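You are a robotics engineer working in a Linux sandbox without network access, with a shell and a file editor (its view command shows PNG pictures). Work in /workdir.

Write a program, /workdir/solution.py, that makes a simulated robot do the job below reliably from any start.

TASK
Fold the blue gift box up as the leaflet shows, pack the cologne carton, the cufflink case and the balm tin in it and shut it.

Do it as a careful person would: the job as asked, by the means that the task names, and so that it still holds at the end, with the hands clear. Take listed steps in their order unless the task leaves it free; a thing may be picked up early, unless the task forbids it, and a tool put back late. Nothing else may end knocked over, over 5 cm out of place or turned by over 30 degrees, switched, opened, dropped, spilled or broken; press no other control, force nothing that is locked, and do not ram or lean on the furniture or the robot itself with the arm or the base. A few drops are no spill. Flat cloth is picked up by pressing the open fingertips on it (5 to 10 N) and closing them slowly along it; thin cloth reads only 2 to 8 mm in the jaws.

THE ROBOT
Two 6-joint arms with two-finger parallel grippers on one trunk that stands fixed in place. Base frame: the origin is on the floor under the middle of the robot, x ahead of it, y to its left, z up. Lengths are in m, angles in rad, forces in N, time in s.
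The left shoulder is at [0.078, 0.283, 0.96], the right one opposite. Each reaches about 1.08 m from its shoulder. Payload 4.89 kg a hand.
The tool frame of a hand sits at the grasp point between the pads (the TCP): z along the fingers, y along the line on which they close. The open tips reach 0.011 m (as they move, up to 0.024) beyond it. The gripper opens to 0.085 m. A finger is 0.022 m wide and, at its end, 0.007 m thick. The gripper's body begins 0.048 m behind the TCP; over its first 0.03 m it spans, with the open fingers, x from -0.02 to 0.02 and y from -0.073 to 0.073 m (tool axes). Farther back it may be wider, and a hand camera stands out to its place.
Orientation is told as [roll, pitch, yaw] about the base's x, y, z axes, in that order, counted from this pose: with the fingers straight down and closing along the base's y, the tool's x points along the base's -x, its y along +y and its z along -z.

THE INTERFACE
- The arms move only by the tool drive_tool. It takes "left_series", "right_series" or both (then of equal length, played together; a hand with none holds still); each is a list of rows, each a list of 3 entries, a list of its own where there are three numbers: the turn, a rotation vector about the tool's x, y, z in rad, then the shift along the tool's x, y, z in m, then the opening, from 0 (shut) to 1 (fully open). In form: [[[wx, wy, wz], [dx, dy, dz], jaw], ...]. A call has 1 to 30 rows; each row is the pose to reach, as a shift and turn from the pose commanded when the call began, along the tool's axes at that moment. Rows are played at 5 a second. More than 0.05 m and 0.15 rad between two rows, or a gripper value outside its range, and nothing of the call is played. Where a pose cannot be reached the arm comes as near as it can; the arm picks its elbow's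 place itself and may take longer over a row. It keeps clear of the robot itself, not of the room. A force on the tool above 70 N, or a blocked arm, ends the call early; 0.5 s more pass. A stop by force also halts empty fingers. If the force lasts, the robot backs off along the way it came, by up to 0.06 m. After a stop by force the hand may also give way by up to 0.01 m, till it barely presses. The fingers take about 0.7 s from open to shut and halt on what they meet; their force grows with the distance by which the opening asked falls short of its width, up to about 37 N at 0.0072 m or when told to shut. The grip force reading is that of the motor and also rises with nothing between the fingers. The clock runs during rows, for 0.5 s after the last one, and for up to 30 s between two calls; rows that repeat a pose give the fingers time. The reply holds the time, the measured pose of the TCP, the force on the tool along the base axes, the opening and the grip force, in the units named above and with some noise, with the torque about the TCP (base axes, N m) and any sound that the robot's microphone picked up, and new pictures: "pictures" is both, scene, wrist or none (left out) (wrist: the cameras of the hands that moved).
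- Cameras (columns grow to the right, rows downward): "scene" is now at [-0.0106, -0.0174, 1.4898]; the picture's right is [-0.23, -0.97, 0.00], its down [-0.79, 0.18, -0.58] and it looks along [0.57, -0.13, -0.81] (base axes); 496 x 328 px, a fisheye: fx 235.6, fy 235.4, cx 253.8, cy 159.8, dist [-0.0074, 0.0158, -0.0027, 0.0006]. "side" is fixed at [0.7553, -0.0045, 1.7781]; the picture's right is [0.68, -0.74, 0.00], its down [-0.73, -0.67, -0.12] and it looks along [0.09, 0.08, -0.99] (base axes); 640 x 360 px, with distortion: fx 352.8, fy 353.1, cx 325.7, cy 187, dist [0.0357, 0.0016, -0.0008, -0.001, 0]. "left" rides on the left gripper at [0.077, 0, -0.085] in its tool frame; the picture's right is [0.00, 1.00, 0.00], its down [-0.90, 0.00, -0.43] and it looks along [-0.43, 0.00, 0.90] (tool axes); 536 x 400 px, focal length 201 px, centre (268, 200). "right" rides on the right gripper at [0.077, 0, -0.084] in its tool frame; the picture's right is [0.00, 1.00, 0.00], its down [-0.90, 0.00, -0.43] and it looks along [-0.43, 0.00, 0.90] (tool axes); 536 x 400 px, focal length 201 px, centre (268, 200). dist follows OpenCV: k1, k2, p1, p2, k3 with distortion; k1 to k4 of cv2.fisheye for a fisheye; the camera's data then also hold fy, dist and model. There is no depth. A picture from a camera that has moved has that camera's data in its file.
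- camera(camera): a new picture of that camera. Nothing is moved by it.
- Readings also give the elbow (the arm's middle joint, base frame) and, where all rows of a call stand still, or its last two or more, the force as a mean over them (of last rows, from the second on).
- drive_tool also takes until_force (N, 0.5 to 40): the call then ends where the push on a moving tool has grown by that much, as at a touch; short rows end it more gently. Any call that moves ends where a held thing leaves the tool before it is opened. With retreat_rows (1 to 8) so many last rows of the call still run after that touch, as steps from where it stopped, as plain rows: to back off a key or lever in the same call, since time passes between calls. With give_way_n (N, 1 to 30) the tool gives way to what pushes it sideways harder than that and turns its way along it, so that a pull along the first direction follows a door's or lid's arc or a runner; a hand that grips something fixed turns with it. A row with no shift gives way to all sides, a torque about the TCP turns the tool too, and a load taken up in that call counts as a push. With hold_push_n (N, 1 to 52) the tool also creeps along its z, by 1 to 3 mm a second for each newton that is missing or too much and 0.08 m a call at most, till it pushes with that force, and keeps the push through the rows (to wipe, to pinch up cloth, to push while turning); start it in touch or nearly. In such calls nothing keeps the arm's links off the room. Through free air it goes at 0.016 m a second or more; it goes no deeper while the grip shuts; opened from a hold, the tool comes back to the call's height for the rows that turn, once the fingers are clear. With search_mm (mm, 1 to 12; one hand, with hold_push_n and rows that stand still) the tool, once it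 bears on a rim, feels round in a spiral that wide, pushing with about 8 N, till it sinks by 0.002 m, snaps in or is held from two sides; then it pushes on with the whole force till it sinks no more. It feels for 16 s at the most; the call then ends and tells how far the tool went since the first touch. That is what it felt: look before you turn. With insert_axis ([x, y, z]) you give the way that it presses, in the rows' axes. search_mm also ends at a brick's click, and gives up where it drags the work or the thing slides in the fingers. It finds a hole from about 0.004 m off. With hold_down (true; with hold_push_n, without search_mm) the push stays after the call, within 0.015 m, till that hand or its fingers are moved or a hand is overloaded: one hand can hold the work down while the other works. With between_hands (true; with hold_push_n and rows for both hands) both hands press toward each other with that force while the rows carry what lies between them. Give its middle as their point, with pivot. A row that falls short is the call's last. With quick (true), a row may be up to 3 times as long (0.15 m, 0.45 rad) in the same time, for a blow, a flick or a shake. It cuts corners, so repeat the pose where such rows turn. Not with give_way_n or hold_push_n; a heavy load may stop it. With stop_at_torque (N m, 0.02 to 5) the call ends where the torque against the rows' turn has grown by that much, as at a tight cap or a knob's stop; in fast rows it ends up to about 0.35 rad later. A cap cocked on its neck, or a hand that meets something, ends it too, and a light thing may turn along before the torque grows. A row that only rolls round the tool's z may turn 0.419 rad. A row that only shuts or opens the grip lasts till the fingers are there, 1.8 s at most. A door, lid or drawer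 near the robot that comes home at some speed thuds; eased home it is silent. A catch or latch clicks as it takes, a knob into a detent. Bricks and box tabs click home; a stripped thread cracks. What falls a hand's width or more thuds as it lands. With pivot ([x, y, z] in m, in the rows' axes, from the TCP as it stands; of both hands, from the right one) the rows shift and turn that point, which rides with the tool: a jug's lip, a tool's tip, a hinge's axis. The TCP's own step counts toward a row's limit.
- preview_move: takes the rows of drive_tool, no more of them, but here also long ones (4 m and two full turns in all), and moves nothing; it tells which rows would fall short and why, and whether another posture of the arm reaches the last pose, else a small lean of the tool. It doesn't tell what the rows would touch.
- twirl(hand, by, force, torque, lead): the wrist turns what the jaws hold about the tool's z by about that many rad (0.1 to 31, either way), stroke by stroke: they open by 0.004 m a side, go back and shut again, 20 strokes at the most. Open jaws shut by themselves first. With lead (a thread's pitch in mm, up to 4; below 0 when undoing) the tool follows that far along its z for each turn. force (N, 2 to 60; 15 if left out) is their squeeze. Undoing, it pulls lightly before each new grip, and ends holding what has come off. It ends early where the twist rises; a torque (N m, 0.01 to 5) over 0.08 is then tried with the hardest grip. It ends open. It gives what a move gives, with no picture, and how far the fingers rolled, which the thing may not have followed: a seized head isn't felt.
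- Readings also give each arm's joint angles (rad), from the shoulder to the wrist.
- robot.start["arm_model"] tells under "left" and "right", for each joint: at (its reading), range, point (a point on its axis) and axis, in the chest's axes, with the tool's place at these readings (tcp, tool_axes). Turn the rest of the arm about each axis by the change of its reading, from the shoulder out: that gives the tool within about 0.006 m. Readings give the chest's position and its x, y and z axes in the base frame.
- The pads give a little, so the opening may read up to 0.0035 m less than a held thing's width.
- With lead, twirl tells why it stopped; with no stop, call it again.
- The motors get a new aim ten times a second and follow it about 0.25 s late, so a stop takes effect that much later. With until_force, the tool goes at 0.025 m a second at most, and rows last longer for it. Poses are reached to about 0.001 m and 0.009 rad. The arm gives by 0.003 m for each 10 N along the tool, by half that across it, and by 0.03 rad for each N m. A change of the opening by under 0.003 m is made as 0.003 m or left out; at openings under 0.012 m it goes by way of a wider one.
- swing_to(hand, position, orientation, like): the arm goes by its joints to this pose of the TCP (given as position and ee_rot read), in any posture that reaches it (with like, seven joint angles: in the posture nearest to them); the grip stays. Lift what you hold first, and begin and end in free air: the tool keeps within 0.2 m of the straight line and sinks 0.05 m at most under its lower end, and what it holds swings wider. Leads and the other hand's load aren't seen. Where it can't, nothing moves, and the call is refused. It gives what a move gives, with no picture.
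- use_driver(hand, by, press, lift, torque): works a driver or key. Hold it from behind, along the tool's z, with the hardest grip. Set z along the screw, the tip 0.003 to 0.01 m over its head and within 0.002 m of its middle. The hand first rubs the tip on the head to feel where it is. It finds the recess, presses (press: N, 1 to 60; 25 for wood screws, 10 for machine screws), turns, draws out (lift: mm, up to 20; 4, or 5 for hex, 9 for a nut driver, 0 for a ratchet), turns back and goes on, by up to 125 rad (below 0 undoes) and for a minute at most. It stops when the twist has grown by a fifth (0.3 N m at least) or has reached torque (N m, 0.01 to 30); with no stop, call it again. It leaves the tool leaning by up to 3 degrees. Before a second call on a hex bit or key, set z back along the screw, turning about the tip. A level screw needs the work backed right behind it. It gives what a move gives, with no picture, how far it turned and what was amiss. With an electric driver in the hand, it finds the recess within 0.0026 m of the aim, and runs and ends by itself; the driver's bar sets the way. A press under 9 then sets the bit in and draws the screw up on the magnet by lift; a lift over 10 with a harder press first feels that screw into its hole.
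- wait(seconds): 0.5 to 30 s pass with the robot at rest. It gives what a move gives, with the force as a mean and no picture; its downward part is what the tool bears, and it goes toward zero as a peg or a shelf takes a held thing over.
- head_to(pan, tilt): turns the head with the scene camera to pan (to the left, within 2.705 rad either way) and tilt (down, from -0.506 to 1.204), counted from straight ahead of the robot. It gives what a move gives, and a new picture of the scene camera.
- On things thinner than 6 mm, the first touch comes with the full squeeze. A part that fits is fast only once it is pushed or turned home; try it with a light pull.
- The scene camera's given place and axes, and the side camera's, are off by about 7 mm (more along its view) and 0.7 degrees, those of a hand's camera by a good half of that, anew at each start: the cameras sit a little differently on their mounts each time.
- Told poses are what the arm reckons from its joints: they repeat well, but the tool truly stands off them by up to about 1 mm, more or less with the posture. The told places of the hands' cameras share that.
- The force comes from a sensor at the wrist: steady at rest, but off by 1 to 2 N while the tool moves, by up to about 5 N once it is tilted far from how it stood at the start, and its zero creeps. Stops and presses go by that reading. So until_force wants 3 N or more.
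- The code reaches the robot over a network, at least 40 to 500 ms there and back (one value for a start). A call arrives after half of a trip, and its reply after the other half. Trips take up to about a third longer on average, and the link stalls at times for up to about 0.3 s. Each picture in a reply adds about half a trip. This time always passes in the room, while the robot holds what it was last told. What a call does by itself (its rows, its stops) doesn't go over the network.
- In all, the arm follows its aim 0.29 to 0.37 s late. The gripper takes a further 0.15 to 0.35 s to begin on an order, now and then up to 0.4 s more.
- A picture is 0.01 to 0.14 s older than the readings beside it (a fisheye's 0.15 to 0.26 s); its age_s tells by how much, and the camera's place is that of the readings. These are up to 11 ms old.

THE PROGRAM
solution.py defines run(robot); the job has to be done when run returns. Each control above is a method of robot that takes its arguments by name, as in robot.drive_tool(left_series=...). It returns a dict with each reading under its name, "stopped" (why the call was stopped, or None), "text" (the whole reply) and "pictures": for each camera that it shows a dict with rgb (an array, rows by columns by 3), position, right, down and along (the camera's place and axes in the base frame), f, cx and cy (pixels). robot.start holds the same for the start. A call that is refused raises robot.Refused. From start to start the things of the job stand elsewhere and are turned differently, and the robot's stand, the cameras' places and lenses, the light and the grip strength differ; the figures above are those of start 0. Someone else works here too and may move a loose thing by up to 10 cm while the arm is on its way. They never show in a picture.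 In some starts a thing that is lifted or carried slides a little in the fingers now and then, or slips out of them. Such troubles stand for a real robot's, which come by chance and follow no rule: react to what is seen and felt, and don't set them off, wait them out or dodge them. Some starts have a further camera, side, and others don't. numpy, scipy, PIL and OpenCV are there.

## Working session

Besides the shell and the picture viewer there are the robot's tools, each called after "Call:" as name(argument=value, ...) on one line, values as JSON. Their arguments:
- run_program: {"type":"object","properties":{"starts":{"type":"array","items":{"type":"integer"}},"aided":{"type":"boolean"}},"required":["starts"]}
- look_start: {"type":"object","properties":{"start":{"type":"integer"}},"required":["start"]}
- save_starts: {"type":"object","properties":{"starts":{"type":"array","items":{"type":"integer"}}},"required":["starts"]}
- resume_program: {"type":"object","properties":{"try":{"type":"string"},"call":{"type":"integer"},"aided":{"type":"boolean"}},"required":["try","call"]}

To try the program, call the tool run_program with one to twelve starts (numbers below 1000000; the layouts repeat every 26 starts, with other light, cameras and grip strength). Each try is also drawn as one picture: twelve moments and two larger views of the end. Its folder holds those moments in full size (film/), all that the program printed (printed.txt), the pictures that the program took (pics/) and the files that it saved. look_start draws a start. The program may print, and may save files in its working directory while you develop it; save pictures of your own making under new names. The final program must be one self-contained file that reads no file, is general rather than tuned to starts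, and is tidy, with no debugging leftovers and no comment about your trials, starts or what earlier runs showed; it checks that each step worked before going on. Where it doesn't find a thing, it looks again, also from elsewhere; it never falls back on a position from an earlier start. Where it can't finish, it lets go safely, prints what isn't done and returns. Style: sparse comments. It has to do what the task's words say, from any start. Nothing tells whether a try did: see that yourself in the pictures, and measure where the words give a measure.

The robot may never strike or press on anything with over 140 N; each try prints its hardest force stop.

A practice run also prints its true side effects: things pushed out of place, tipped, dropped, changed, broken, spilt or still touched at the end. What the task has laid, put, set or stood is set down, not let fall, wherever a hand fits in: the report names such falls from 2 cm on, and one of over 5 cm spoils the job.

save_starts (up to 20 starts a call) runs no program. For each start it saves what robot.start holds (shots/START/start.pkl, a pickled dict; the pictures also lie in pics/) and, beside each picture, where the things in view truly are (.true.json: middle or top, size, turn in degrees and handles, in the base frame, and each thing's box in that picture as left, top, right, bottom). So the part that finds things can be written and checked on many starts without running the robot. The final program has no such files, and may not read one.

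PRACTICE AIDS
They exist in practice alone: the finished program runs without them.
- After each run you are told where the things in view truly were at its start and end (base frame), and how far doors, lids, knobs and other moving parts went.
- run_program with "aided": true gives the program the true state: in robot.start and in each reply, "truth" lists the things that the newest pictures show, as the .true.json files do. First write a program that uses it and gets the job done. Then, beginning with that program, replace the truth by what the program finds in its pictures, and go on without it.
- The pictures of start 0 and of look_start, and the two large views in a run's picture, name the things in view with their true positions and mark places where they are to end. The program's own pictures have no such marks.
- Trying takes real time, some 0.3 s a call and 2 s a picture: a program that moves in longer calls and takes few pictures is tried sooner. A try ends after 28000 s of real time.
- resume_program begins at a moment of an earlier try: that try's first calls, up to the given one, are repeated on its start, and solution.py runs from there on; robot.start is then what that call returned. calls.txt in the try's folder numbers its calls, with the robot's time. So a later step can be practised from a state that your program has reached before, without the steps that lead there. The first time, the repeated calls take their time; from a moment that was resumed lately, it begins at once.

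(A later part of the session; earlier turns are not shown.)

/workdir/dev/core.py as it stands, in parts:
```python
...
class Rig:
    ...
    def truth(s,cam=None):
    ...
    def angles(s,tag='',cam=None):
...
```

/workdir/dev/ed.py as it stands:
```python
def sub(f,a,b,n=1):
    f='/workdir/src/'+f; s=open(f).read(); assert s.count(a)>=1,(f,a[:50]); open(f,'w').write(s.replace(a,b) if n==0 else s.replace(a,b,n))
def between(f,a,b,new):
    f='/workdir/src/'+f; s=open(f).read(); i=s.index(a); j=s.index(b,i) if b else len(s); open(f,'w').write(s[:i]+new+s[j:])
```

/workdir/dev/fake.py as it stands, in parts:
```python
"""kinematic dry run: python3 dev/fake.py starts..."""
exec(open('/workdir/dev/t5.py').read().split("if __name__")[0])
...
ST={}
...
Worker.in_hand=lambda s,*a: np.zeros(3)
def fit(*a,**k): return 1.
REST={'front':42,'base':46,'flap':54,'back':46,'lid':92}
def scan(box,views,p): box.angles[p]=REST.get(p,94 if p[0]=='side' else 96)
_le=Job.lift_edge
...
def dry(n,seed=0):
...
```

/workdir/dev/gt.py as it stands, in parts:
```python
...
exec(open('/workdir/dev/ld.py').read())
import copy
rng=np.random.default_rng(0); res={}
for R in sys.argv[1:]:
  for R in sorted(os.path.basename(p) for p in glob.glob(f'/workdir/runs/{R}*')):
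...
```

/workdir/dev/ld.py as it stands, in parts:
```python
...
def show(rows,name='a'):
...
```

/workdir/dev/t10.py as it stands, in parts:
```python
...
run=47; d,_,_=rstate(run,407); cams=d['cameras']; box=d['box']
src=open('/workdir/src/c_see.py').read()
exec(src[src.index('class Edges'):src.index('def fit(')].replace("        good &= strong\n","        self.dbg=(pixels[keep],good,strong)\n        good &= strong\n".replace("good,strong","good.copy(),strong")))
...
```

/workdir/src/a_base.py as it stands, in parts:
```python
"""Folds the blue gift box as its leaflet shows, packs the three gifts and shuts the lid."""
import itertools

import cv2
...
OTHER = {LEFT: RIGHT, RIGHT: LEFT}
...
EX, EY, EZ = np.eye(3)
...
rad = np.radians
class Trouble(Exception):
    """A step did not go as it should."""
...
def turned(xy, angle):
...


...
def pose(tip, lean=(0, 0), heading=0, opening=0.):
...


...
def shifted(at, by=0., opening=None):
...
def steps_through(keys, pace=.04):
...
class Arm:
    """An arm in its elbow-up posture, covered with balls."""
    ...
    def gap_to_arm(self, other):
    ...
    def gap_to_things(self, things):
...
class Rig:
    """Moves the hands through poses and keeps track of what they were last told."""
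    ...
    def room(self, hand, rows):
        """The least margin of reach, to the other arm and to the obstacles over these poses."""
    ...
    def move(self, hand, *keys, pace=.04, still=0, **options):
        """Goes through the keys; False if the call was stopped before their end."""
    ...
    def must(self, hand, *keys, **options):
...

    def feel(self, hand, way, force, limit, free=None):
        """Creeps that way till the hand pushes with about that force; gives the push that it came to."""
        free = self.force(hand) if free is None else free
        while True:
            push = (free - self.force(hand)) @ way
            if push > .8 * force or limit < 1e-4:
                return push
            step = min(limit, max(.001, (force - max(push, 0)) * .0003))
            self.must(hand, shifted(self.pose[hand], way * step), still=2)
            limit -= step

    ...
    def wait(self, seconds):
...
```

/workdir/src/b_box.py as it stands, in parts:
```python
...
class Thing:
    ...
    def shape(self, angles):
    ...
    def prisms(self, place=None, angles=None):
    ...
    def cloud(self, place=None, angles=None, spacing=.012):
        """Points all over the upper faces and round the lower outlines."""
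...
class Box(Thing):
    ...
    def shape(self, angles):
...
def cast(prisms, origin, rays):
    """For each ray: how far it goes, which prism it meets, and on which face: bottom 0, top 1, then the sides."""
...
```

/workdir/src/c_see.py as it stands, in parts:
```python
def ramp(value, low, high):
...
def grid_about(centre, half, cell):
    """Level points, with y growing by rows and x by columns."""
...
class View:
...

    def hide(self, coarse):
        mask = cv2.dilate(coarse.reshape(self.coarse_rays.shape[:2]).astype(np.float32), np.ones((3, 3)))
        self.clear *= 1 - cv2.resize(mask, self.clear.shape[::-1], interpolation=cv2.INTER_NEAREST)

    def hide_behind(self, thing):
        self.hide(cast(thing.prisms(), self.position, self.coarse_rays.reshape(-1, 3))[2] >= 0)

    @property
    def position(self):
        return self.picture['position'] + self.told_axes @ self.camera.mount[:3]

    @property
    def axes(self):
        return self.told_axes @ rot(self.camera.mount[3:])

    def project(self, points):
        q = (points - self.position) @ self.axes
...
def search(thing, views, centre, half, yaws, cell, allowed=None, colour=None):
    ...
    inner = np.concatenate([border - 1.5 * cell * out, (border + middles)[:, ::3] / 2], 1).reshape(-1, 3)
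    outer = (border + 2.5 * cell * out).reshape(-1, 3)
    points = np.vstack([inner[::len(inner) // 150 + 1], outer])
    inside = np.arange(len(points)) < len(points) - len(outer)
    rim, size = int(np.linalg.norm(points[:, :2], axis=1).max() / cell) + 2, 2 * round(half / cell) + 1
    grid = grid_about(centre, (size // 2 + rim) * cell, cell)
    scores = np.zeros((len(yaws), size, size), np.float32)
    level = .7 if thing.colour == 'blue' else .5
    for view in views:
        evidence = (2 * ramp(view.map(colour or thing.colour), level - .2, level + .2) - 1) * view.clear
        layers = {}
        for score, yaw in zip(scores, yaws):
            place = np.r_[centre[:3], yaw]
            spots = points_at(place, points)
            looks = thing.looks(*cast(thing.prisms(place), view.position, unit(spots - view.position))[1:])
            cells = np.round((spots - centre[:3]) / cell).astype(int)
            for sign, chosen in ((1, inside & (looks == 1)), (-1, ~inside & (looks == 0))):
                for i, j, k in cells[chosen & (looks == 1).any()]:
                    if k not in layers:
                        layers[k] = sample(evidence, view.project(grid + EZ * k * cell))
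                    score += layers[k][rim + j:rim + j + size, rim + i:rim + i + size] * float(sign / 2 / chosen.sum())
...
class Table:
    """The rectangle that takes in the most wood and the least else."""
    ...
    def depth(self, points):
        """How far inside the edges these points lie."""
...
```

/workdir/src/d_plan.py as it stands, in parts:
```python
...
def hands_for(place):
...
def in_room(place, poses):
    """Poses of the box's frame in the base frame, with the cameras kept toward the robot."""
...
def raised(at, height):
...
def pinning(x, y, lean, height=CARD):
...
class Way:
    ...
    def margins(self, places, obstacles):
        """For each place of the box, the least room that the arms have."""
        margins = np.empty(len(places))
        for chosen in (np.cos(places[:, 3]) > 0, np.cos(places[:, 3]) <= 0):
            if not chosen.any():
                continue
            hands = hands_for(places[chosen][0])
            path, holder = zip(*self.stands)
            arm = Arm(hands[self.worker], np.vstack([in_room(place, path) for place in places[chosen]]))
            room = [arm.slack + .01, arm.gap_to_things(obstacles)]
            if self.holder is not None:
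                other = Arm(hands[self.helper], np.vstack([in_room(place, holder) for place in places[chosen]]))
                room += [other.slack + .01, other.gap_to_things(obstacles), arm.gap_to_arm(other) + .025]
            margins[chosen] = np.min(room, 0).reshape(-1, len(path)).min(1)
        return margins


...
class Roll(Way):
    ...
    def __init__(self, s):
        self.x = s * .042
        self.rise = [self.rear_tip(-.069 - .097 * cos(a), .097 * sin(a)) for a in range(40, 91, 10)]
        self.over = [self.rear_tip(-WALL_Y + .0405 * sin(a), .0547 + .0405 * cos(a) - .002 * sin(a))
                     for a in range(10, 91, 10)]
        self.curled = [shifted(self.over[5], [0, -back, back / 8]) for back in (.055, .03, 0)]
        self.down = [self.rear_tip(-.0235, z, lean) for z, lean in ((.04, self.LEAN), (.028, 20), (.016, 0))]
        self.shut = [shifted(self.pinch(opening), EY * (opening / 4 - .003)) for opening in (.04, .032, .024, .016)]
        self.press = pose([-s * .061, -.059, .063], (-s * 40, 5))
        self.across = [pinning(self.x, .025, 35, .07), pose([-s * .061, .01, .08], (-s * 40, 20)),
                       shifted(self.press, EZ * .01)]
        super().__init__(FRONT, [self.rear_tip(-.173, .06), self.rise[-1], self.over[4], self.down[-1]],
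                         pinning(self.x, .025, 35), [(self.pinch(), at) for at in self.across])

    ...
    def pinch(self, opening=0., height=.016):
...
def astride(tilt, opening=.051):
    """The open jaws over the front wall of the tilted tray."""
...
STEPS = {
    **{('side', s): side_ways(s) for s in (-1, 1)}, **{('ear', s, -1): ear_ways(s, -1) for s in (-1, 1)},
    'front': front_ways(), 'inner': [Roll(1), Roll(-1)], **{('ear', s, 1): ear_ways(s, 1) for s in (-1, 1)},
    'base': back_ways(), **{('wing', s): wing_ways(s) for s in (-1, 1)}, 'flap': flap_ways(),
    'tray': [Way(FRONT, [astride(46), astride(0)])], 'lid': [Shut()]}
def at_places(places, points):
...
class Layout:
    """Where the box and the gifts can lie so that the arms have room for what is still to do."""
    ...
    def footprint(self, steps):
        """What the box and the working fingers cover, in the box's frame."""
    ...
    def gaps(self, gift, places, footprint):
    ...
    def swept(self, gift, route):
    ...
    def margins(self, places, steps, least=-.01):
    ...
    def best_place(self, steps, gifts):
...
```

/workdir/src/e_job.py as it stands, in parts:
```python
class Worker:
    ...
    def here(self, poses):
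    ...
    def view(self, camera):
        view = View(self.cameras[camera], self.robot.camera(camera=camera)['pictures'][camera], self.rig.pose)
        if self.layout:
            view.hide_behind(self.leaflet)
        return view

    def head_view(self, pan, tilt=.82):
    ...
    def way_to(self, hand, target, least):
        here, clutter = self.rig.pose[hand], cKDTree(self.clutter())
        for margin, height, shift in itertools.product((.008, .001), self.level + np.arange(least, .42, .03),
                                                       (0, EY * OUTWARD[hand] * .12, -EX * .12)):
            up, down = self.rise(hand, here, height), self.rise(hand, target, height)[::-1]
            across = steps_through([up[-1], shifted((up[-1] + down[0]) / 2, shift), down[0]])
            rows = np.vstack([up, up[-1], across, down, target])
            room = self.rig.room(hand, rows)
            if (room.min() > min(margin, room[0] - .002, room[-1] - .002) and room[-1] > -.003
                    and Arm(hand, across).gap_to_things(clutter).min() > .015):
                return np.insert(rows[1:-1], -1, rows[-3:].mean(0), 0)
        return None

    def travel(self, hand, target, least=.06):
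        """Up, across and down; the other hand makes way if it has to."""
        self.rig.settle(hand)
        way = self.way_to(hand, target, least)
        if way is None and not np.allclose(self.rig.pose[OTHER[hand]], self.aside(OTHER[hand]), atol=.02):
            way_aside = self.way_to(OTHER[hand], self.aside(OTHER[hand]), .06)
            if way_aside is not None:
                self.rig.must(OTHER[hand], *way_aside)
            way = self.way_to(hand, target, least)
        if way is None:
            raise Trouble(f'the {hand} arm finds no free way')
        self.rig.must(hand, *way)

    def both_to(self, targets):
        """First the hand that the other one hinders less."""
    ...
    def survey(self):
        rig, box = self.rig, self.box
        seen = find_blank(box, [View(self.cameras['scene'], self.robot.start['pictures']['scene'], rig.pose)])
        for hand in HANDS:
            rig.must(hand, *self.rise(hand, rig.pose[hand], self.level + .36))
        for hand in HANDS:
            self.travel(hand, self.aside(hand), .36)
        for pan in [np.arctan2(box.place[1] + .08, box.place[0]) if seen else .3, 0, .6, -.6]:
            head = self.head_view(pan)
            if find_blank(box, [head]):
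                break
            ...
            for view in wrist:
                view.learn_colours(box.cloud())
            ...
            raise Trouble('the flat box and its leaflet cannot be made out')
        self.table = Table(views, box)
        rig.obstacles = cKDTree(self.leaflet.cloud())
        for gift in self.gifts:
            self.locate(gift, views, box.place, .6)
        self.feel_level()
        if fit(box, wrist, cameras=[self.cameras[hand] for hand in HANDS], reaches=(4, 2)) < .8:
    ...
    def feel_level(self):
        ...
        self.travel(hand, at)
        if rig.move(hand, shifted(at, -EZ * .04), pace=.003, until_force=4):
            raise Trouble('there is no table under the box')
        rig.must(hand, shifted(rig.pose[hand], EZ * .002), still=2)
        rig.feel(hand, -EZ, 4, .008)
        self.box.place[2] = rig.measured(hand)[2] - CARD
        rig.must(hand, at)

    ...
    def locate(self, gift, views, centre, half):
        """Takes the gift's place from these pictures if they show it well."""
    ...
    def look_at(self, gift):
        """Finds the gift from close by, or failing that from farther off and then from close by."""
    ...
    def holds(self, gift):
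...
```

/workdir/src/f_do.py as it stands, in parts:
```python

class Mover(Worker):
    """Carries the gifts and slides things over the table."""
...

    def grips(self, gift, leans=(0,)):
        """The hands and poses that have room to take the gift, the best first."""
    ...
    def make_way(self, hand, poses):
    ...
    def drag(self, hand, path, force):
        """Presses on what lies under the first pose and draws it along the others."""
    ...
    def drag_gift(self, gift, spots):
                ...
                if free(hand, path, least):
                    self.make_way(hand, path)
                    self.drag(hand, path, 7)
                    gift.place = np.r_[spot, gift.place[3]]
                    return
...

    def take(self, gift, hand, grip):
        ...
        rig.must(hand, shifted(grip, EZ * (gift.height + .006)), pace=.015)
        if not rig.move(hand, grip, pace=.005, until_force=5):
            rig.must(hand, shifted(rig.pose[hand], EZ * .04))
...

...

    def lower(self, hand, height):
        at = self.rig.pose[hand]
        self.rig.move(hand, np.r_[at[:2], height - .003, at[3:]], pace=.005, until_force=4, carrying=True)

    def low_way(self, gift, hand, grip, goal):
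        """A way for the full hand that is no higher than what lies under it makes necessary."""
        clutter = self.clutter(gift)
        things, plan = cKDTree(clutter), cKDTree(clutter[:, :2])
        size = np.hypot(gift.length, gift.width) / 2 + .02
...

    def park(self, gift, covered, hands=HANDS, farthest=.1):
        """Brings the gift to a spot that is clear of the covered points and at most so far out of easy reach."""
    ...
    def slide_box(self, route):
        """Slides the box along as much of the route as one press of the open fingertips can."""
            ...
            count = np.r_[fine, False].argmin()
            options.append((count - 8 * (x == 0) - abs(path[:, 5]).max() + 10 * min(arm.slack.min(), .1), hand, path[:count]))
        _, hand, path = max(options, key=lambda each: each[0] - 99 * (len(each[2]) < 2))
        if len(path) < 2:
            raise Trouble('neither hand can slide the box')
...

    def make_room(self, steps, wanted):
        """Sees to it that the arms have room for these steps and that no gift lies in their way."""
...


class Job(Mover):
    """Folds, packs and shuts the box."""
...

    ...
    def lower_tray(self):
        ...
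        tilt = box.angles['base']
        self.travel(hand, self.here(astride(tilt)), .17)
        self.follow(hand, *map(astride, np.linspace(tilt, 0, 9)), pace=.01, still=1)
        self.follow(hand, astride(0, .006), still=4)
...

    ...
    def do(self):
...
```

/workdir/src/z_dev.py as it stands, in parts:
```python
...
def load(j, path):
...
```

```bash
cd /workdir; cat > /tmp/e1.py <<'EOF'
exec(open('/workdir/dev/ed.py').read())
sub('a_base.py','import itertools\n','import copy\nimport itertools\n')
sub('c_see.py','        self.clear *= 1 - cv2.resize(mask, self.clear.shape[::-1], interpolation=cv2.INTER_NEAREST)',
 '        self.clear = self.clear * (1 - cv2.resize(mask, self.clear.shape[::-1], interpolation=cv2.INTER_NEAREST))')
between('c_see.py','    def hide_behind(self, thing):','    @property\n    def position','''    def without(self, thing):
        """The same view, less the part that this thing covers."""
        view = copy.copy(self)
        view.hide(cast(thing.prisms(), self.position, self.coarse_rays.reshape(-1, 3))[2] >= 0)
        return view

''')
sub('e_job.py','''        if self.layout:
            view.hide_behind(self.leaflet)
        return view
''','''        return view.without(self.leaflet) if self.layout else view
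''')
sub('e_job.py','''        self.table = Table(views, box)
        rig.obstacles = cKDTree(self.leaflet.cloud())
        for gift in self.gifts:
            self.locate(gift, views, box.place, .6)
''','''        bare = [view.without(self.leaflet) for view in views]
        self.table = Table(bare, box)
        rig.obstacles = cKDTree(self.leaflet.cloud())
        for gift in self.gifts:
            self.locate(gift, bare, box.place, .6)
''')
sub('e_job.py','''        for view in views:
            view.hide_behind(self.leaflet)
        for gift in self.gifts:
            if not self.locate(gift, views, box.place, .6):
''','''        for gift in self.gifts:
            if not self.locate(gift, bare, box.place, .6):
''')
sub('e_job.py','''        rig, box = self.rig, self.box
        seen = find_blank''','''        rig, box, self.layout = self.rig, self.box, None
        seen = find_blank''')
sub('e_job.py','''        """Up, across and down; the other hand makes way if it has to."""''','''        """Up, across and warily down; the other hand makes way if it has to."""''')
sub('e_job.py','''        self.rig.must(hand, *way)

    def both_to''','''        high = np.flatnonzero(way[:, 2] > self.level + .055)[-1] + 1
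        self.rig.must(hand, *way[:high])
        if high < len(way) and not self.rig.creep(hand, *way[high:]):
            raise Trouble(f'something lies under the {hand} hand')

    def both_to''')
sub('a_base.py','''    def feel(self, hand, way, force, limit, free=None):''','''    def creep(self, hand, *keys, **options):
        """Goes slowly through the keys; False if it met something."""
        return self.move(hand, *keys, pace=.005, until_force=8, **options)

    def feel(self, hand, way, force, limit, free=None):''')
sub('a_base.py','"""Creeps that way till','"""Steps that way till')
sub('e_job.py','''        if rig.move(hand, shifted(at, -EZ * .04), pace=.003, until_force=4):
            raise Trouble('there is no table under the box')
        rig.must(hand, shifted(rig.pose[hand], EZ * .002), still=2)
        rig.feel(hand, -EZ, 4, .008)
''','''        rig.creep(hand, shifted(at, -EZ * .04))
        rig.must(hand, shifted(rig.pose[hand], EZ * .003), still=2)
        if rig.feel(hand, -EZ, 4, .01) < 2:
            raise Trouble('there is no table under the box')
''')
sub('f_do.py','if not rig.move(hand, grip, pace=.005, until_force=5):','if not rig.creep(hand, grip):')
between('f_do.py','    def lower(self, hand, height):','    def low_way','''    def lower(self, hand, height):
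        """Brings what the hand holds down till it is borne."""
        rig = self.rig
        if rig.creep(hand, np.r_[rig.pose[hand][:2], height + .002, rig.pose[hand][3:]], carrying=True):
            rig.wait(.5)
            rig.feel(hand, -EZ, 3, .005)

''')
sub('f_do.py','''        self.make_way(hand, path)
        self.drag(hand, path, 14)
''','''        self.make_way(hand, path)
        self.drag(hand, stirred(path, .7 if central else .3), 14)
''')
sub('f_do.py','''            options.append((count - 8 * (x == 0) - abs(path[:, 5]).max() + 10 * min(arm.slack.min(), .1), hand, path[:count]))
        _, hand, path = max(options, key=lambda each: each[0] - 99 * (len(each[2]) < 2))
''','''            merit = count - 8 * (x == 0) - abs(path[:, 5]).max() + 10 * min(arm.slack.min(), .1) - 99 * (count < 2)
            options.append((merit, hand, x == 0, path[:count]))
        _, hand, central, path = max(options, key=lambda each: each[0])
''')
sub('f_do.py','''class Mover(Worker):''','''def stirred(path, way_per_turn):
    """Lays small circles over a path that turns more than it travels: the box only turns along while it slides."""
    needed = way_per_turn * abs(path[-1, 5] - path[0, 5])
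    if np.linalg.norm(np.diff(path[:, :2], axis=0), axis=1).sum() > needed:
        return path
    count = max(len(path), int(needed / .007) + 8)
    rows = np.array([np.interp(np.linspace(0, 1, count), np.linspace(0, 1, len(path)), each) for each in path.T]).T
    index = np.arange(count)
    rows[:, :2] += turned([.009, 0], index * np.pi / 4) * ramp(np.minimum(index, index[::-1]), 0, 3)[:, None]
    return rows


class Mover(Worker):''')
EOF
python3 /tmp/e1.py && src/mk && grep -n hide_behind src/[a-gz]*.py dev/*.py | head
python3 - <<'EOF'
exec(open('/workdir/dev/ld.py').read())
rooms=pickle.load(open('/workdir/dev/rooms.pkl','rb'))
for s in range(26):
    T=truth(s); k=[n for n in T if 'leaflet' in n]
    L=rooms[s][1]
    print(s,(L*[100,100,0,57.3]).round(1), [(T[n]['centre'],T[n]['yaw']) for n in k])
EOF
```

```text
dev/t1.py:19:    for v in V: v.hide_behind(l)
dev/t3.py:11:    v.hide_behind(l); tab=Table([v],b); out[s]=(P,l.place,tab.__dict__)
dev/t4.py:13:    V[0].hide_behind(l); tab=Table(V[:1],b); out[s]=(P,l.place,tab.__dict__)
0 [80.7 43.2  0.   8. ] [([0.794, 0.528, 0.873], 8.0)]
1 [ 81.9  51.6   0.  359.5] []
2 [77.9 42.8  0.   8. ] [([0.766, 0.524, 0.873], 8.0)]
3 [ 83.4  23.6   0.  -33. ] [([0.887, 0.317, 0.873], -33.0)]
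4 [87.9 28.2  0.   7. ] []
5 [49.5 45.3  0.  -1. ] [([0.497, 0.549, 0.873], -1.0)]
6 [78.1 37.6  0.   0. ] [([0.781, 0.473, 0.873], 0.0)]
7 [ 80.8  19.7   0.  323.1] []
8 [ 75.9  48.    0.  354.9] []
9 [70.  42.6  0.   9. ] [([0.685, 0.521, 0.873], 9.0)]
10 [64.5 39.3  0.  13. ] [([0.623, 0.487, 0.873], 13.0)]
11 [ 86.9  32.8   0.  -41. ] [([0.932, 0.401, 0.873], -41.0)]
12 [78.2 41.5  0.   4.8] []
13 [ 93.4  34.5   0.  322.2] []
14 [83.  45.1  0.   4. ] [([0.823, 0.547, 0.873], 4.0)]
15 [58.8 34.   0.   3.4] []
16 [ 68.7  43.6   0.  -19. ] [([0.718, 0.527, 0.873], -19.0)]
17 [ 75.5  35.9   0.  -19. ] [([0.786, 0.45, 0.873], -19.0)]
18 [ 74.8  44.2   0.  353.7] []
19 [ 76.9  34.6   0.  -15. ] [([0.794, 0.439, 0.873], -15.0)]
20 [77.1 55.2  0.  -9. ] [([0.786, 0.647, 0.873], -9.0)]
21 [75.2 21.8  0.  -1. ] [([0.754, 0.314, 0.873], -1.0)]
22 [ 87.6 -16.7   0.  303.1] []
23 [ 70.6  36.2   0.  -18. ] [([0.736, 0.454, 0.873], -18.0)]
24 [ 63.2  46.    0.  -10. ] [([0.649, 0.555, 0.873], -10.0)]
25 [66.7 33.6  0.   2. ] [([0.664, 0.432, 0.873], 2.0)]
```

```bash
cd /workdir; python3 - <<'EOF'
s=open('dev/fake.py').read()
s=s.replace("def scan(box,views,p): box.angles[p]=REST.get(p,94 if p[0]=='side' else 96)","def scan(box,views,p): box.angles[p]=REST.get(p,94 if p[0]=='side' else -30 if p[0]=='ear' and box.angles[p]<10 else 96)")
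s=s.replace("def fit(*a,**k): return 1.","def fit(*a,**k): return 1.\nRig.wait=lambda s,t: ST.__setitem__('t',ST['t']+t)")
open('dev/fake.py','w').write(s)
EOF
time dev/dry 0
```

```text
0 ok carry-or35 carry-ul slide carry-or35 carry-al35 LOCK TRAY carry-ol carry-al carry-ul SHUT | 1095s 325c 59p leaf14 arm-2 sl3 cpu22
1 ok slide carry-ol20 carry-al35 LOCK TRAY carry-ol carry-ar carry-ul SHUT | 1010s 301c 53p leaf48 arm-2 sl14 cpu15
2 ok carry-ul slide drag-o drag-a LOCK TRAY carry-ol carry-al carry-ul SHUT | 1034s 307c 54p leaf48 arm-2 sl2 cpu20
3 ok slide LOCK TRAY carry-or carry-al carry-ul SHUT | 930s 276c 47p leaf20 arm-2 sl33 cpu15
4 ok carry-ul slide carry-ol35 carry-or35 carry-ar45 LOCK TRAY carry-or carry-ar carry-ul SHUT | 1088s 325c 59p leaf14 arm-2 sl9 cpu19
5 ok carry-ul LOCK TRAY carry-ol carry-ar carry-ul SHUT | 941s 282c 48p leaf24 arm-2 sl16 cpu10
6 ok carry-ul slide drag-o carry-al35 LOCK TRAY carry-or carry-al carry-ul SHUT | 1023s 306c 55p leaf38 arm-2 sl13 cpu19
7 ok LOCK TRAY carry-or carry-al carry-ul SHUT | 913s 270c 45p leaf19 arm-2 sl11 cpu9
8 ok slide carry-ol20 LOCK TRAY carry-ol carry-al carry-ul SHUT | 973s 290c 50p leaf48 arm-2 sl20 cpu14
9 ok slide carry-al20 drag-o LOCK TRAY carry-ol carry-al carry-ul SHUT | 997s 296c 52p leaf6 arm-2 sl9 cpu16
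10 TROUBLE the left arm has no room for its move @['persist', 'fold_step', 'lock_front', 'follow', 'must', 'move'] carry-ar slide carry-ol45 LOCK RETRY LOCK RETRY LOCK | 502s 151c 22p leaf13 arm-2 sl8 cpu17
11 ok slide LOCK TRAY carry-or carry-al !carry-2 carry-ul SHUT | 934s 277c 47p leaf23 arm-2 sl-2 cpu14
12 ok carry-ar20 carry-or35 carry-ol20 LOCK TRAY carry-ol carry-ar carry-ul SHUT | 1010s 305c 54p leaf20 arm-2 sl10 cpu10
13 ok slide LOCK TRAY carry-ol carry-ar carry-ul SHUT | 945s 280c 47p leaf25 arm-2 sl19 cpu15
14 ok carry-ul slide carry-ol35 carry-al35 LOCK TRAY carry-ol carry-al carry-ul SHUT | 1024s 311c 56p leaf46 arm-2 sl5 cpu18
15 ok carry-ar20 LOCK TRAY carry-ol carry-ar carry-ul SHUT | 943s 281c 48p leaf7 arm-2 sl14 cpu12
16 ok carry-ul slide carry-or35 carry-ar35 LOCK TRAY carry-ol carry-al carry-ul SHUT | 1022s 308c 56p leaf26 arm-2 sl13 cpu20
17 ok carry-ol20 carry-ar20 LOCK TRAY carry-ol carry-ar carry-ul SHUT | 980s 293c 51p leaf48 arm-2 sl12 cpu10
18 ok carry-ul slide carry-al20 LOCK TRAY carry-ol20 carry-ol carry-al carry-ul SHUT | 1034s 310c 55p leaf48 arm-2 sl7 cpu17
19 TROUBLE the cufflink case cannot be moved @['prepare', 'make_room', 'park', 'drag_gift'] drag-u RETRY drag-u RETRY drag-u | 75s 15c 11p leaf48 arm136 sl35 cpu18
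20 ok carry-ul slide carry-al35 carry-ol45 LOCK TRAY carry-ol carry-al carry-ul SHUT | 1050s 314c 56p leaf48 arm-2 sl9 cpu19
21 ok slide carry-ar35 LOCK TRAY carry-or20 !carry-2 carry-ol carry-ar carry-ur SHUT | 1036s 305c 52p leaf8 arm-2 sl-2 cpu16
22 ok carry-ul slide LOCK TRAY carry-or carry-ar carry-ul SHUT | 1016s 295c 50p leaf48 arm-2 sl13 cpu17
23 ok LOCK TRAY carry-or carry-al carry-ul SHUT | 914s 271c 45p leaf48 arm-2 sl17 cpu9
24 ok slide LOCK TRAY carry-ol carry-ar carry-ul SHUT | 930s 277c 47p leaf46 arm-2 sl7 cpu14
25 ok carry-ul slide carry-or45 LOCK TRAY carry-or carry-ar carry-ul SHUT | 1045s 304c 53p leaf27 arm-2 sl12 cpu19
real	3m26.009s
user	6m40.011s
sys	0m2.175s
```

```bash
cd /workdir; cat > /tmp/d1.py <<'EOF'
import sys
exec(open('/workdir/dev/fake.py').read().split("if __name__=='__main__':\n    for a in sys")[0])
np.set_printoptions(precision=3,suppress=True,linewidth=200)
_mv=Rig.move
def mv(s,hand,*keys,**o):
    try: return _mv(s,hand,*keys,**o)
    except Trouble:
        rows=steps_through([s.pose[hand],*keys],o.get('pace',.04)); a=Arm(hand,rows); ot=Arm(OTHER[hand],s.pose[OTHER[hand]])
        print(hand,'slack',a.slack.min(),'arm',a.gap_to_arm(ot).min(),'leaf',a.gap_to_things(s.obstacles), [f.lineno for f in traceback.extract_stack()][-4:]); raise
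Rig.move=mv
j=dry(10); print(j.box.place,j.leaflet.place)
for w in STEPS['inner']: print(w.margins(j.box.place[None],j.layout.obstacles))
j=dry(19); print(j.box.place,j.leaflet.place,[ (g.name,g.place) for g in j.gifts])
g=j.gifts[2]; print(j.grips(g), j.grips(g,(-45,-35,-20,20,35,45))[:3]); print(j.layout.margins(j.box.place[None],STEPS,-1), j.layout.best_place(STEPS,j.gifts))
EOF
python3 /tmp/d1.py 2>&1 | cut -c1-400
```

```text
left slack 0.08608971732339565 arm -0.007406611437497476 leaf [0.048 0.048] [388, 263, 244, 9]
left slack 0.08608971732339565 arm -0.007406611437497476 leaf [0.048 0.048] [388, 263, 244, 9]
left slack 0.08608971732339565 arm -0.007406611437497476 leaf [0.048 0.048] [388, 263, 244, 9]
10 TROUBLE the left arm has no room for its move @['persist', 'fold_step', 'lock_front', 'follow', 'must', 'move'] carry-ar slide carry-ol45 LOCK RETRY LOCK RETRY LOCK | 502s 151c 22p leaf13 arm-2 sl8 cpu16
[ 0.53   0.046  0.74  -1.136] [0.645 0.393 0.74  0.227]
[-0.007]
[0.023]
19 TROUBLE the cufflink case cannot be moved @['prepare', 'make_room', 'park', 'drag_gift'] drag-u RETRY drag-u RETRY drag-u | 75s 15c 11p leaf48 arm136 sl35 cpu18
[ 0.717  0.14   0.74  -2.018] [ 0.769  0.346  0.74  -0.262] [('cologne carton', array([1.039, 0.084, 0.74 , 1.588])), ('balm tin', array([ 1.019, -0.076,  0.74 , -3.142])), ('cufflink case', array([ 0.72 , -0.087,  0.74 ,  2.374]))]
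[('left', array([ 0.72 , -0.087,  0.745,  0.   ,  0.   , -0.768,  0.06 ])), ('right', array([ 0.72 , -0.087,  0.745,  0.   ,  0.   , -0.768,  0.06 ])), ('left', array([ 0.72 , -0.087,  0.745,  0.   ,  0.   ,  0.803,  0.07 ])), ('right', array([ 0.72 , -0.087,  0.745,  0.   ,  0.   ,  0.803,  0.07 ])), ('right', array([ 0.72 , -0.087,  0.745, -0.   ,  0.   ,  2.374,  0.06 ])), ('left', array([ 0.72
[-0.142] [ 0.657  0.09   0.74  -2.856]
```

Call:
look_start(start=19)

```text
time_s: 0.0
left_position: [0.6612, 0.2966, 1.0494]
left_ee_rot: [0.0, 0.0, 0.0]
left_contact_force: [0.0, 0.0, 0.0]
left_torque: [0.0, 0.0, 0.0]
left_grip_width: 0.0852
left_finger_force: 0.1
left_joint angles: [-0.017, 0.274, 0.0, 1.497, 1.77, 1.571, -0.017]
left_elbow: [0.175, 0.415, 1.369]
right_position: [0.6346, -0.2529, 0.9736]
right_ee_rot: [0.0, 0.0, 0.0]
right_contact_force: [0.0, 0.0, 0.0]
right_torque: [0.0, 0.0, 0.0]
right_grip_width: 0.0852
right_finger_force: 0.1
right_joint angles: [0.058, 0.291, 0.0, 1.676, 1.965, 1.571, 0.058]
right_elbow: [0.181, -0.406, 1.3671]
chest position: [-0.0, 0.0, 0.9601]
chest axes: [[1.0, 0.0, 0.0], [0.0, 1.0, 0.0], [0.0, 0.0, 1.0]]
head pan, tilt: [0.515, 1.094]
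pictures: runs/053_start19/pics/000_scene.png, runs/053_start19/pics/000_right.png, runs/053_start19/pics/000_left.png, runs/053_start19/pics/000_side.png
```

View /workdir/runs/053_start19/pics/000_scene.png

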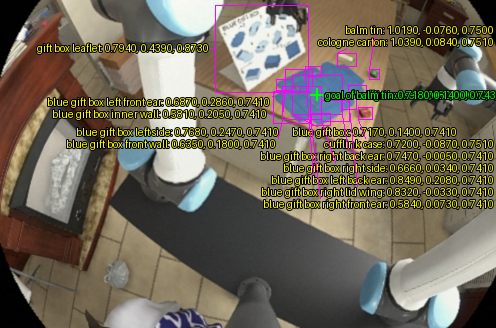

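```bash
cd /workdir; cat > /tmp/d2.py <<'EOF'
import sys
exec(open('/workdir/dev/fake.py').read().split("if __name__=='__main__':\n    for a in sys")[0])
np.set_printoptions(precision=3,suppress=True,linewidth=200)
_fs=Layout.free_spots
def fs(s,gift,taken,hands,far):
    r=_fs(s,gift,taken,hands,far); print('spots',len(r),r[:3]); 
    im=np.zeros((400,400,3),np.uint8); px=lambda p:(int((.6-p[1])/.003),int((1.3-p[0])/.003))
    for q in grid_about(np.array([.7,0,.74]),.6,.009).reshape(-1,3):
        if s.table.depth(q)>0: cv2.circle(im,px(q),0,(90,70,40))
    for q in taken: cv2.circle(im,px(q),0,(0,0,255))
    for q in s.leaflet.data: cv2.circle(im,px(q),0,(255,255,255))
    for q in r: cv2.circle(im,px(q),1,(0,255,0))
    cv2.circle(im,px(gift.place),4,(255,0,0)); show([[im]])
    return r
Layout.free_spots=fs
j=dry(19); print(j.table.place,j.table.limits)
EOF
python3 /tmp/d2.py 2>&1 | cut -c1-300; sed -n 1,40p dev/ld.py
```

```text
spots 2 [[1.02  0.198 0.74 ]
 [1.035 0.198 0.74 ]]
spots 2 [[1.02  0.198 0.74 ]
 [1.035 0.198 0.74 ]]
spots 2 [[1.02  0.198 0.74 ]
 [1.035 0.198 0.74 ]]
19 TROUBLE the cufflink case cannot be moved @['prepare', 'make_room', 'park', 'drag_gift'] drag-u RETRY drag-u RETRY drag-u | 75s 15c 11p leaf48 arm136 sl35 cpu19
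[0.717 0.14  0.74  0.   ] [[-0.204  0.716]
 [-0.284  0.58 ]]
import sys,time,os; sys.path.insert(0,'/workdir/dev')
from data import *
for f in sorted(os.listdir('/workdir/src')):
    if f[0] in 'abcdef' and f.endswith('.py'): exec(compile(open('/workdir/src/'+f).read(),f,'exec'))
np.set_printoptions(precision=1,suppress=True,linewidth=200)
def survey(s):
    f=sorted(glob.glob(f'/workdir/runs/*_start{s}/views.pkl'))[-1]
    cams={k:Camera() for k in('scene','left','right')}
    return [View(cams[n],p,q) for n,p,q in pickle.load(open(f,'rb'))]
def show(rows,name='a'):
    def rgb(i):
        if i.ndim==2: i=np.repeat((i.clip(0,1)*255).astype('u1')[...,None],3,2)
        return i
    rows=[np.hstack([rgb(i) for i in r]) for r in rows]; w=max(r.shape[1] for r in rows)
    cv2.imwrite(f'/workdir/v/{name}.png',np.vstack([np.pad(r,((0,0),(0,w-r.shape[1]),(0,0))) for r in rows])[...,::-1])
def rview(run,n,cams=None):
    f=glob.glob(f'/workdir/runs/{run:03d}_*/view{n:03d}.pkl')[0]
    cam,pic,poses,place,angles,T=pickle.load(open(f,'rb'))
    v=View(cams[cam] if cams else Camera(),pic,poses); v.place,v.angles,v.T,v.name=place,angles,T,cam
    return v
def rstate(run,n):
    import types
    m=sys.modules['<run_path>']=types.ModuleType('<run_path>')
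    for c in (Box,Gift,Leaflet,Camera,Table,Layout): setattr(m,c.__name__,c)
    r=pickle.load(open(glob.glob(f'/workdir/runs/{run:03d}_*/state{n:03d}.pkl')[0],'rb')); r[0]['box'].paint=Box().paint; return r
def draw(v,things,k=1,crop=None,base=None):
    im=v.picture['rgb'].copy() if base is None else np.repeat((base.clip(0,1)*255).astype('u1')[...,None],3,2)
    im=cv2.resize(im,None,fx=k,fy=k,interpolation=cv2.INTER_CUBIC)
    for t in things:
        for q in t.prisms():
            for ring in q[1:] if len(t.own)>1 else q:
                cv2.polylines(im,[((v.project(ring)+.5)*k*8-4).astype(np.int32)],True,(255,255,0),1,cv2.LINE_AA,3)
    if crop is not None:
        c=(v.project(crop[0])*k).astype(int); r=crop[1]*k; im=np.pad(im,((r,r),(r,r),(0,0)))[max(0,c[1]):max(0,c[1])+2*r,max(0,c[0]):max(0,c[0])+2*r]
    return im
def rs(run,n):
    import types
    m=sys.modules['<run_path>']=types.ModuleType('<run_path>')
    for c in (Box,Gift,Leaflet,Camera,Table,Layout): setattr(m,c.__name__,c)
    r=pickle.load(open(f'/workdir/runs/{run}/state{n:03d}.pkl','rb')); r[0]['gifts'][0].colour='cream and green'; return r
```

View /workdir/v/a.png

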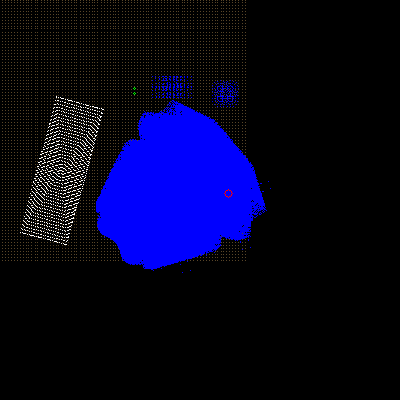

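View /workdir/runs/053_start19/pics/000_side.png

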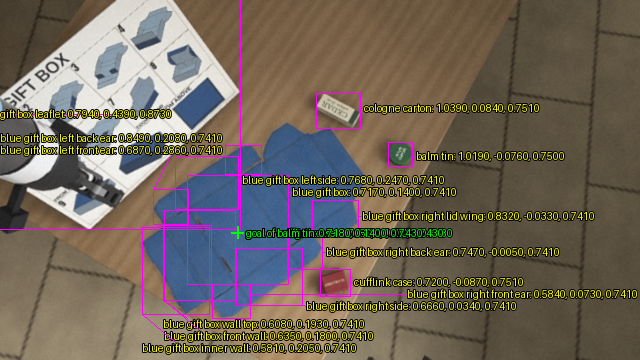

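```bash
cd /workdir; cat > /tmp/e2.py <<'EOF'
exec(open('/workdir/dev/ed.py').read())
between('f_do.py','    def make_room(self, steps, wanted):','class Job(Mover)','''    def advance(self, route, footprint):
        """Parks a gift that is in the box's way; if there is none, slides the box. False if nothing was to do."""
        layout = self.layout
        for gift in self.loose_gifts():
            if layout.gaps(gift, route[-1:], footprint)[0] < .008 or layout.swept(gift, route):
                self.look_at(gift)
                self.park(gift, np.vstack([*at_places(route, layout.footprint([])), *at_places(route[-1:], footprint)]))
                return True
        if len(route) > 1:
            self.slide_box(route)
        return len(route) > 1

    def loose_gifts(self):
        return [gift for gift in self.gifts if not self.holds(gift)]

    def make_room(self, steps, wanted):
        """Sees to it that the arms have room for these steps and that no gift lies in their way."""
        box, layout, goal = self.box, self.layout, None
        for _ in range(14):
            margin = layout.margins(box.place[None], steps)[0]
            if margin < wanted and goal is None:
                goal = layout.best_place(steps, self.loose_gifts())
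                wanted = min(wanted, layout.margins(goal[None], steps)[0] - .006)
            route = layout.route(goal, self.loose_gifts()) if margin < wanted else box.place[None]
            for count in (len(route), len(route) * 2 // 3, len(route) // 3):
                try:
                    if not self.advance(route[:count], layout.footprint(steps if count == len(route) else [])):
                        return
                    break
                except NoRoom:
                    if count < len(route) / 2 or len(route) == 1:
                        raise
        raise Trouble('no room could be made for folding')


''')
sub('d_plan.py','arm.gap_to_arm(other) + .025]','12 * (arm.gap_to_arm(other) + .004)]')
sub('d_plan.py','[(self.pinch(), at) for at in self.across])','[(self.pinch(), at) for at in (*self.across, self.press)])')
EOF
python3 /tmp/e2.py; cat > /tmp/d3.py <<'EOF'
exec(open('/workdir/dev/ld.py').read())
np.set_printoptions(precision=1,suppress=True,linewidth=200)
for yaw in (-90,-65,-30,0,30,65,90,180):
  P=np.array([.6,0.02,.74,rad(yaw)]); H=hands_for(P); o=[]
  for name,ways in STEPS.items():
    for w in ways:
        if w.holder is None: continue
        p,h=zip(*w.stands); a=Arm(H[w.worker],in_room(P,p)); b=Arm(H[w.helper],in_room(P,h)); g=a.gap_to_arm(b); k=g.argmin()
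        if g[k]<.004 and name in('inner','lid'):
            D=np.linalg.norm(a.balls[k][:,None]-b.balls[k],axis=2)-Arm.RADII[:,None]-Arm.RADII
            o.append('%s k%d %.0f %s'%(name,k,g[k]*1e3,[int(x)-26 for x in np.unravel_index(D.argmin(),D.shape)]))
  print(yaw,o)
EOF
python3 /tmp/d3.py
```

```text
-90 ['inner k3 -2 [8, 7]', 'inner k6 -63 [-2, -14]', 'lid k6 -1 [-5, -2]']
-65 ['inner k3 -2 [8, 7]', 'inner k8 -30 [-2, -13]']
-30 ['inner k3 -2 [8, 7]', 'inner k3 -2 [8, 7]']
0 ['inner k3 -2 [8, 7]', 'inner k3 -2 [8, 7]']
30 ['inner k3 -2 [8, 7]', 'inner k3 -2 [8, 7]']
65 ['inner k8 -68 [-5, -9]', 'inner k3 -2 [8, 7]']
90 ['inner k7 -78 [-11, -7]', 'inner k3 -2 [8, 7]', 'lid k6 -2 [-3, -5]']
180 ['inner k3 -2 [7, 8]', 'inner k3 -2 [7, 8]']
```

```bash
cd /workdir; cat > /tmp/e2.py <<'EOF'
exec(open('/workdir/dev/ed.py').read())
sub('d_plan.py','12 * (arm.gap_to_arm(other) + .004)]','6 * (arm.gap_to_arm(other) + .004)]')
sub('d_plan.py','pinning(self.x, .025, 35, .07)','pinning(self.x, .029, 35, .07)')
sub('d_plan.py','pinning(self.x, .025, 35), [','pinning(self.x, .029, 35), [')
EOF
python3 /tmp/e2.py; python3 /tmp/d3.py; time dev/dry 0
```

```text
-90 ['inner k3 2 [8, 7]', 'inner k6 -63 [-2, -14]', 'lid k6 -1 [-5, -2]']
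-65 ['inner k3 2 [8, 7]', 'inner k8 -30 [-2, -13]']
-30 ['inner k3 2 [8, 7]', 'inner k3 2 [8, 7]']
0 ['inner k3 2 [8, 7]', 'inner k3 2 [8, 7]']
30 ['inner k3 2 [8, 7]', 'inner k3 2 [8, 7]']
65 ['inner k8 -68 [-5, -9]', 'inner k3 2 [8, 7]']
90 ['inner k7 -78 [-11, -7]', 'inner k3 2 [8, 7]', 'lid k6 -2 [-3, -5]']
180 ['inner k3 2 [7, 8]', 'inner k3 2 [7, 8]']
0 ok carry-or35 carry-ul slide carry-or35 carry-al35 LOCK TRAY carry-ol carry-al carry-ul SHUT | 1095s 325c 59p leaf22 arm2 sl3 cpu21
1 ok slide carry-ol20 carry-al35 LOCK TRAY carry-ol carry-al carry-ul SHUT | 997s 299c 53p leaf48 arm2 sl10 cpu15
2 ok carry-ul slide drag-o drag-a LOCK TRAY carry-ol carry-al carry-ul SHUT | 1021s 303c 54p leaf34 arm2 sl-1 cpu18
3 ok slide LOCK TRAY carry-or carry-al carry-ul SHUT | 931s 276c 47p leaf40 arm2 sl33 cpu14
4 ok carry-ul slide carry-ol35 drag-o carry-ar45 LOCK TRAY carry-ol20 carry-ol carry-ar carry-ul SHUT | 1066s 321c 59p leaf14 arm2 sl9 cpu19
5 ok carry-ul LOCK TRAY carry-ol carry-ar carry-ul SHUT | 941s 282c 48p leaf24 arm2 sl16 cpu10
6 ok carry-ul slide drag-o carry-al35 LOCK TRAY carry-or carry-al carry-ul SHUT | 1023s 306c 55p leaf44 arm2 sl13 cpu18
7 ok LOCK TRAY carry-or carry-al carry-ul SHUT | 913s 270c 45p leaf19 arm2 sl11 cpu9
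8 ok carry-ul slide carry-ol20 LOCK TRAY carry-ol carry-al carry-ul SHUT | 1007s 302c 53p leaf40 arm2 sl16 cpu15
9 ok slide carry-al20 drag-o LOCK TRAY carry-ol carry-al carry-ul SHUT | 997s 296c 52p leaf18 arm2 sl9 cpu13
10 ok carry-ar slide carry-ol45 LOCK TRAY carry-ol carry-ar carry-ul SHUT | 1026s 304c 53p leaf13 arm2 sl14 cpu18
11 ok slide LOCK TRAY carry-or carry-al !carry-2 carry-ul SHUT | 934s 277c 47p leaf23 arm2 sl-2 cpu12
12 ok carry-ar20 carry-or35 carry-ol20 LOCK TRAY carry-ol carry-ar carry-ul SHUT | 1010s 305c 54p leaf20 arm2 sl10 cpu10
13 ok slide LOCK TRAY carry-ol carry-ar carry-ul SHUT | 945s 280c 47p leaf25 arm2 sl19 cpu13
14 ok carry-ul slide carry-ol35 carry-al35 LOCK TRAY carry-ol carry-al carry-ul SHUT | 1024s 311c 56p leaf48 arm2 sl7 cpu18
15 ok slide carry-ar20 LOCK TRAY carry-ol carry-ar carry-ul SHUT | 964s 288c 50p leaf21 arm2 sl14 cpu14
16 ok carry-ul slide carry-or35 carry-ar35 LOCK TRAY carry-ol carry-ar carry-ul SHUT | 1020s 308c 56p leaf32 arm2 sl12 cpu18
17 ok carry-ol20 carry-ar20 LOCK TRAY carry-ol carry-ar carry-ul SHUT | 980s 293c 51p leaf48 arm2 sl12 cpu10
18 ok carry-ul slide carry-al20 LOCK TRAY carry-ol20 carry-ol carry-al carry-ul SHUT | 1034s 310c 55p leaf48 arm2 sl9 cpu17
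19 ok drag-u carry-ul drag-u slide carry-ul slide carry-ar35 drag-o drag-o LOCK TRAY carry-or35 carry-or carry-al carry-ul SHUT | 1138s 340c 65p leaf42 arm2 sl7 cpu27
20 ok carry-ul slide carry-al35 carry-ol45 LOCK TRAY carry-ol carry-al carry-ul SHUT | 1050s 314c 56p leaf48 arm2 sl9 cpu18
21 ok slide carry-ar35 LOCK TRAY carry-or20 carry-ol carry-ar carry-ur SHUT | 983s 295c 52p leaf27 arm2 sl11 cpu12
22 ok carry-ur19 slide LOCK TRAY carry-or carry-ar carry-ur SHUT | 1029s 298c 50p leaf48 arm0 sl21 cpu14
23 ok LOCK TRAY carry-or carry-al carry-ul SHUT | 914s 271c 45p leaf48 arm2 sl17 cpu8
24 ok slide LOCK TRAY carry-ol carry-ar carry-ul SHUT | 930s 277c 47p leaf48 arm2 sl8 cpu13
25 TROUBLE the left arm has no room for its move @['persist', 'fold_step', 'lower_tray', 'travel', 'must', 'move'] carry-ul slide carry-or45 carry-ol19 LOCK TRAY RETRY TRAY RETRY TRAY | 846s 250c 39p leaf24 arm2 sl14 cpu16
real	3m19.405s
user	6m25.533s
sys	0m1.563s
```

```bash
cd /workdir; cat > /tmp/d1.py <<'EOF'
import sys
exec(open('/workdir/dev/fake.py').read().split("if __name__=='__main__':\n    for a in sys")[0])
np.set_printoptions(precision=0,suppress=True,linewidth=200)
_mv=Rig.move
def mv(s,hand,*keys,**o):
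    try: return _mv(s,hand,*keys,**o)
    except Trouble:
        rows=steps_through([s.pose[hand],*keys],o.get('pace',.04)); a=Arm(hand,rows); ot=Arm(OTHER[hand],s.pose[OTHER[hand]])
        print(hand,len(keys),'slack',a.slack*1e3,'\narm',a.gap_to_arm(ot)*1e3,'\nleaf',a.gap_to_things(s.obstacles)*1e3, '\n',s.pose[hand]*[1e3,1e3,1e3,57,57,57,1e3],keys[-1]*[1e3,1e3,1e3,57,57,57,1e3]); raise SystemExit
Rig.move=mv
n=int(sys.argv[1]); j=dry(n%26,n//26)
EOF
python3 /tmp/d1.py 25 2>&1 | cut -c1-400
```

```text
left 11 slack [130. 130. 130. 130. 130. 130. 130. 130. 130. 130. 130.] 
arm [112. 112.  82.  53.  23.  -4.  -4.  -3.  -2.  -3.  -3.] 
leaf [48. 48. 48. 48. 48. 48. 48. 48. 48. 48. 48.] 
 [738. 173. 950.   0.   0. -60.   0.] [645.  73. 849.   0.   0. -60.  51.]
```

```bash
cd /workdir; cat > /tmp/e2.py <<'EOF'
exec(open('/workdir/dev/ed.py').read())
sub('f_do.py','''        self.travel(hand, self.here(astride(tilt)), .17)
''','''        self.make_way(hand, self.here([raised(astride(tilt), .2), astride(tilt), astride(0)]))
        self.travel(hand, self.here(astride(tilt)), .17)
''')
sub('e_job.py','and room[-1] > -.003','and room[-1] > -.002')
EOF
python3 /tmp/e2.py; python3 dev/fake.py 25 28 | cut -c1-250; src/mk; cat dev/lg; cat dev/raw; cat dev/rs
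```

```text
25 ok carry-ul slide carry-or45 carry-ol19 LOCK TRAY carry-ol carry-ar carry-ul SHUT | 1088s 319c 56p leaf24 arm2 sl13 cpu17
2 TROUBLE the balm tin cannot be moved @['pack_all', 'pack', 'bring_nearer', 'park', 'drag_gift'] carry-ul slide drag-o drag-a LOCK TRAY carry-ol drag-a RETRY drag-a RETRY drag-a | 881s 262c 48p leaf34 arm2 sl-1 cpu21
#!/bin/sh
# lg [run[_startN]] [width] : logs without the routine lines
for d in $(ls -d /workdir/runs/$(printf %03d ${1%%_*})_*${1#*_} 2>/dev/null || ls -d /workdir/runs/$(printf %03d ${1%%_*})_*); do echo "== $d"; grep -v "stops so far: [0-9]*, the hardest at [0-9]* N.\]" $d/log.txt | cut -c1-${2:-200}; done
#!/bin/sh
# raw RUN[_startN] FROM TO
d=$(ls -d /workdir/runs/$(printf %03d ${1%%_*})_*${1#*_} 2>/dev/null || ls -d /workdir/runs/$(printf %03d ${1%%_*})_* | head -1)
awk -v a=$2 -v b=$3 '$1>=a && $1<=b' $d/raw.txt | sed 's/  */ /g; s/\[ /[/g; s/ \]/]/g'
#!/usr/bin/env python3
# rs RUN[_startN] CALL 'code' : builds solution.py for resume_program
import sys,glob,base64,zlib,os
r=sys.argv[1].split('_'); call,code=int(sys.argv[2]),sys.argv[3]
b=base64.b64encode(zlib.compress(open(glob.glob(f'/workdir/runs/{int(r[0]):03d}_{r[1] if len(r)>1 else "*"}/state{call:03d}.pkl')[0],'rb').read())).decode()
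open('/workdir/src/r.py','w').write(f"import base64,zlib\ndef main(j):\n    SPY.n={call}; load(j,zlib.decompress(base64.b64decode('{b}')))\n"+''.join('    '+l+'\n' for l in code.split('\n')))
os.system('/workdir/src/mk r.py')
```

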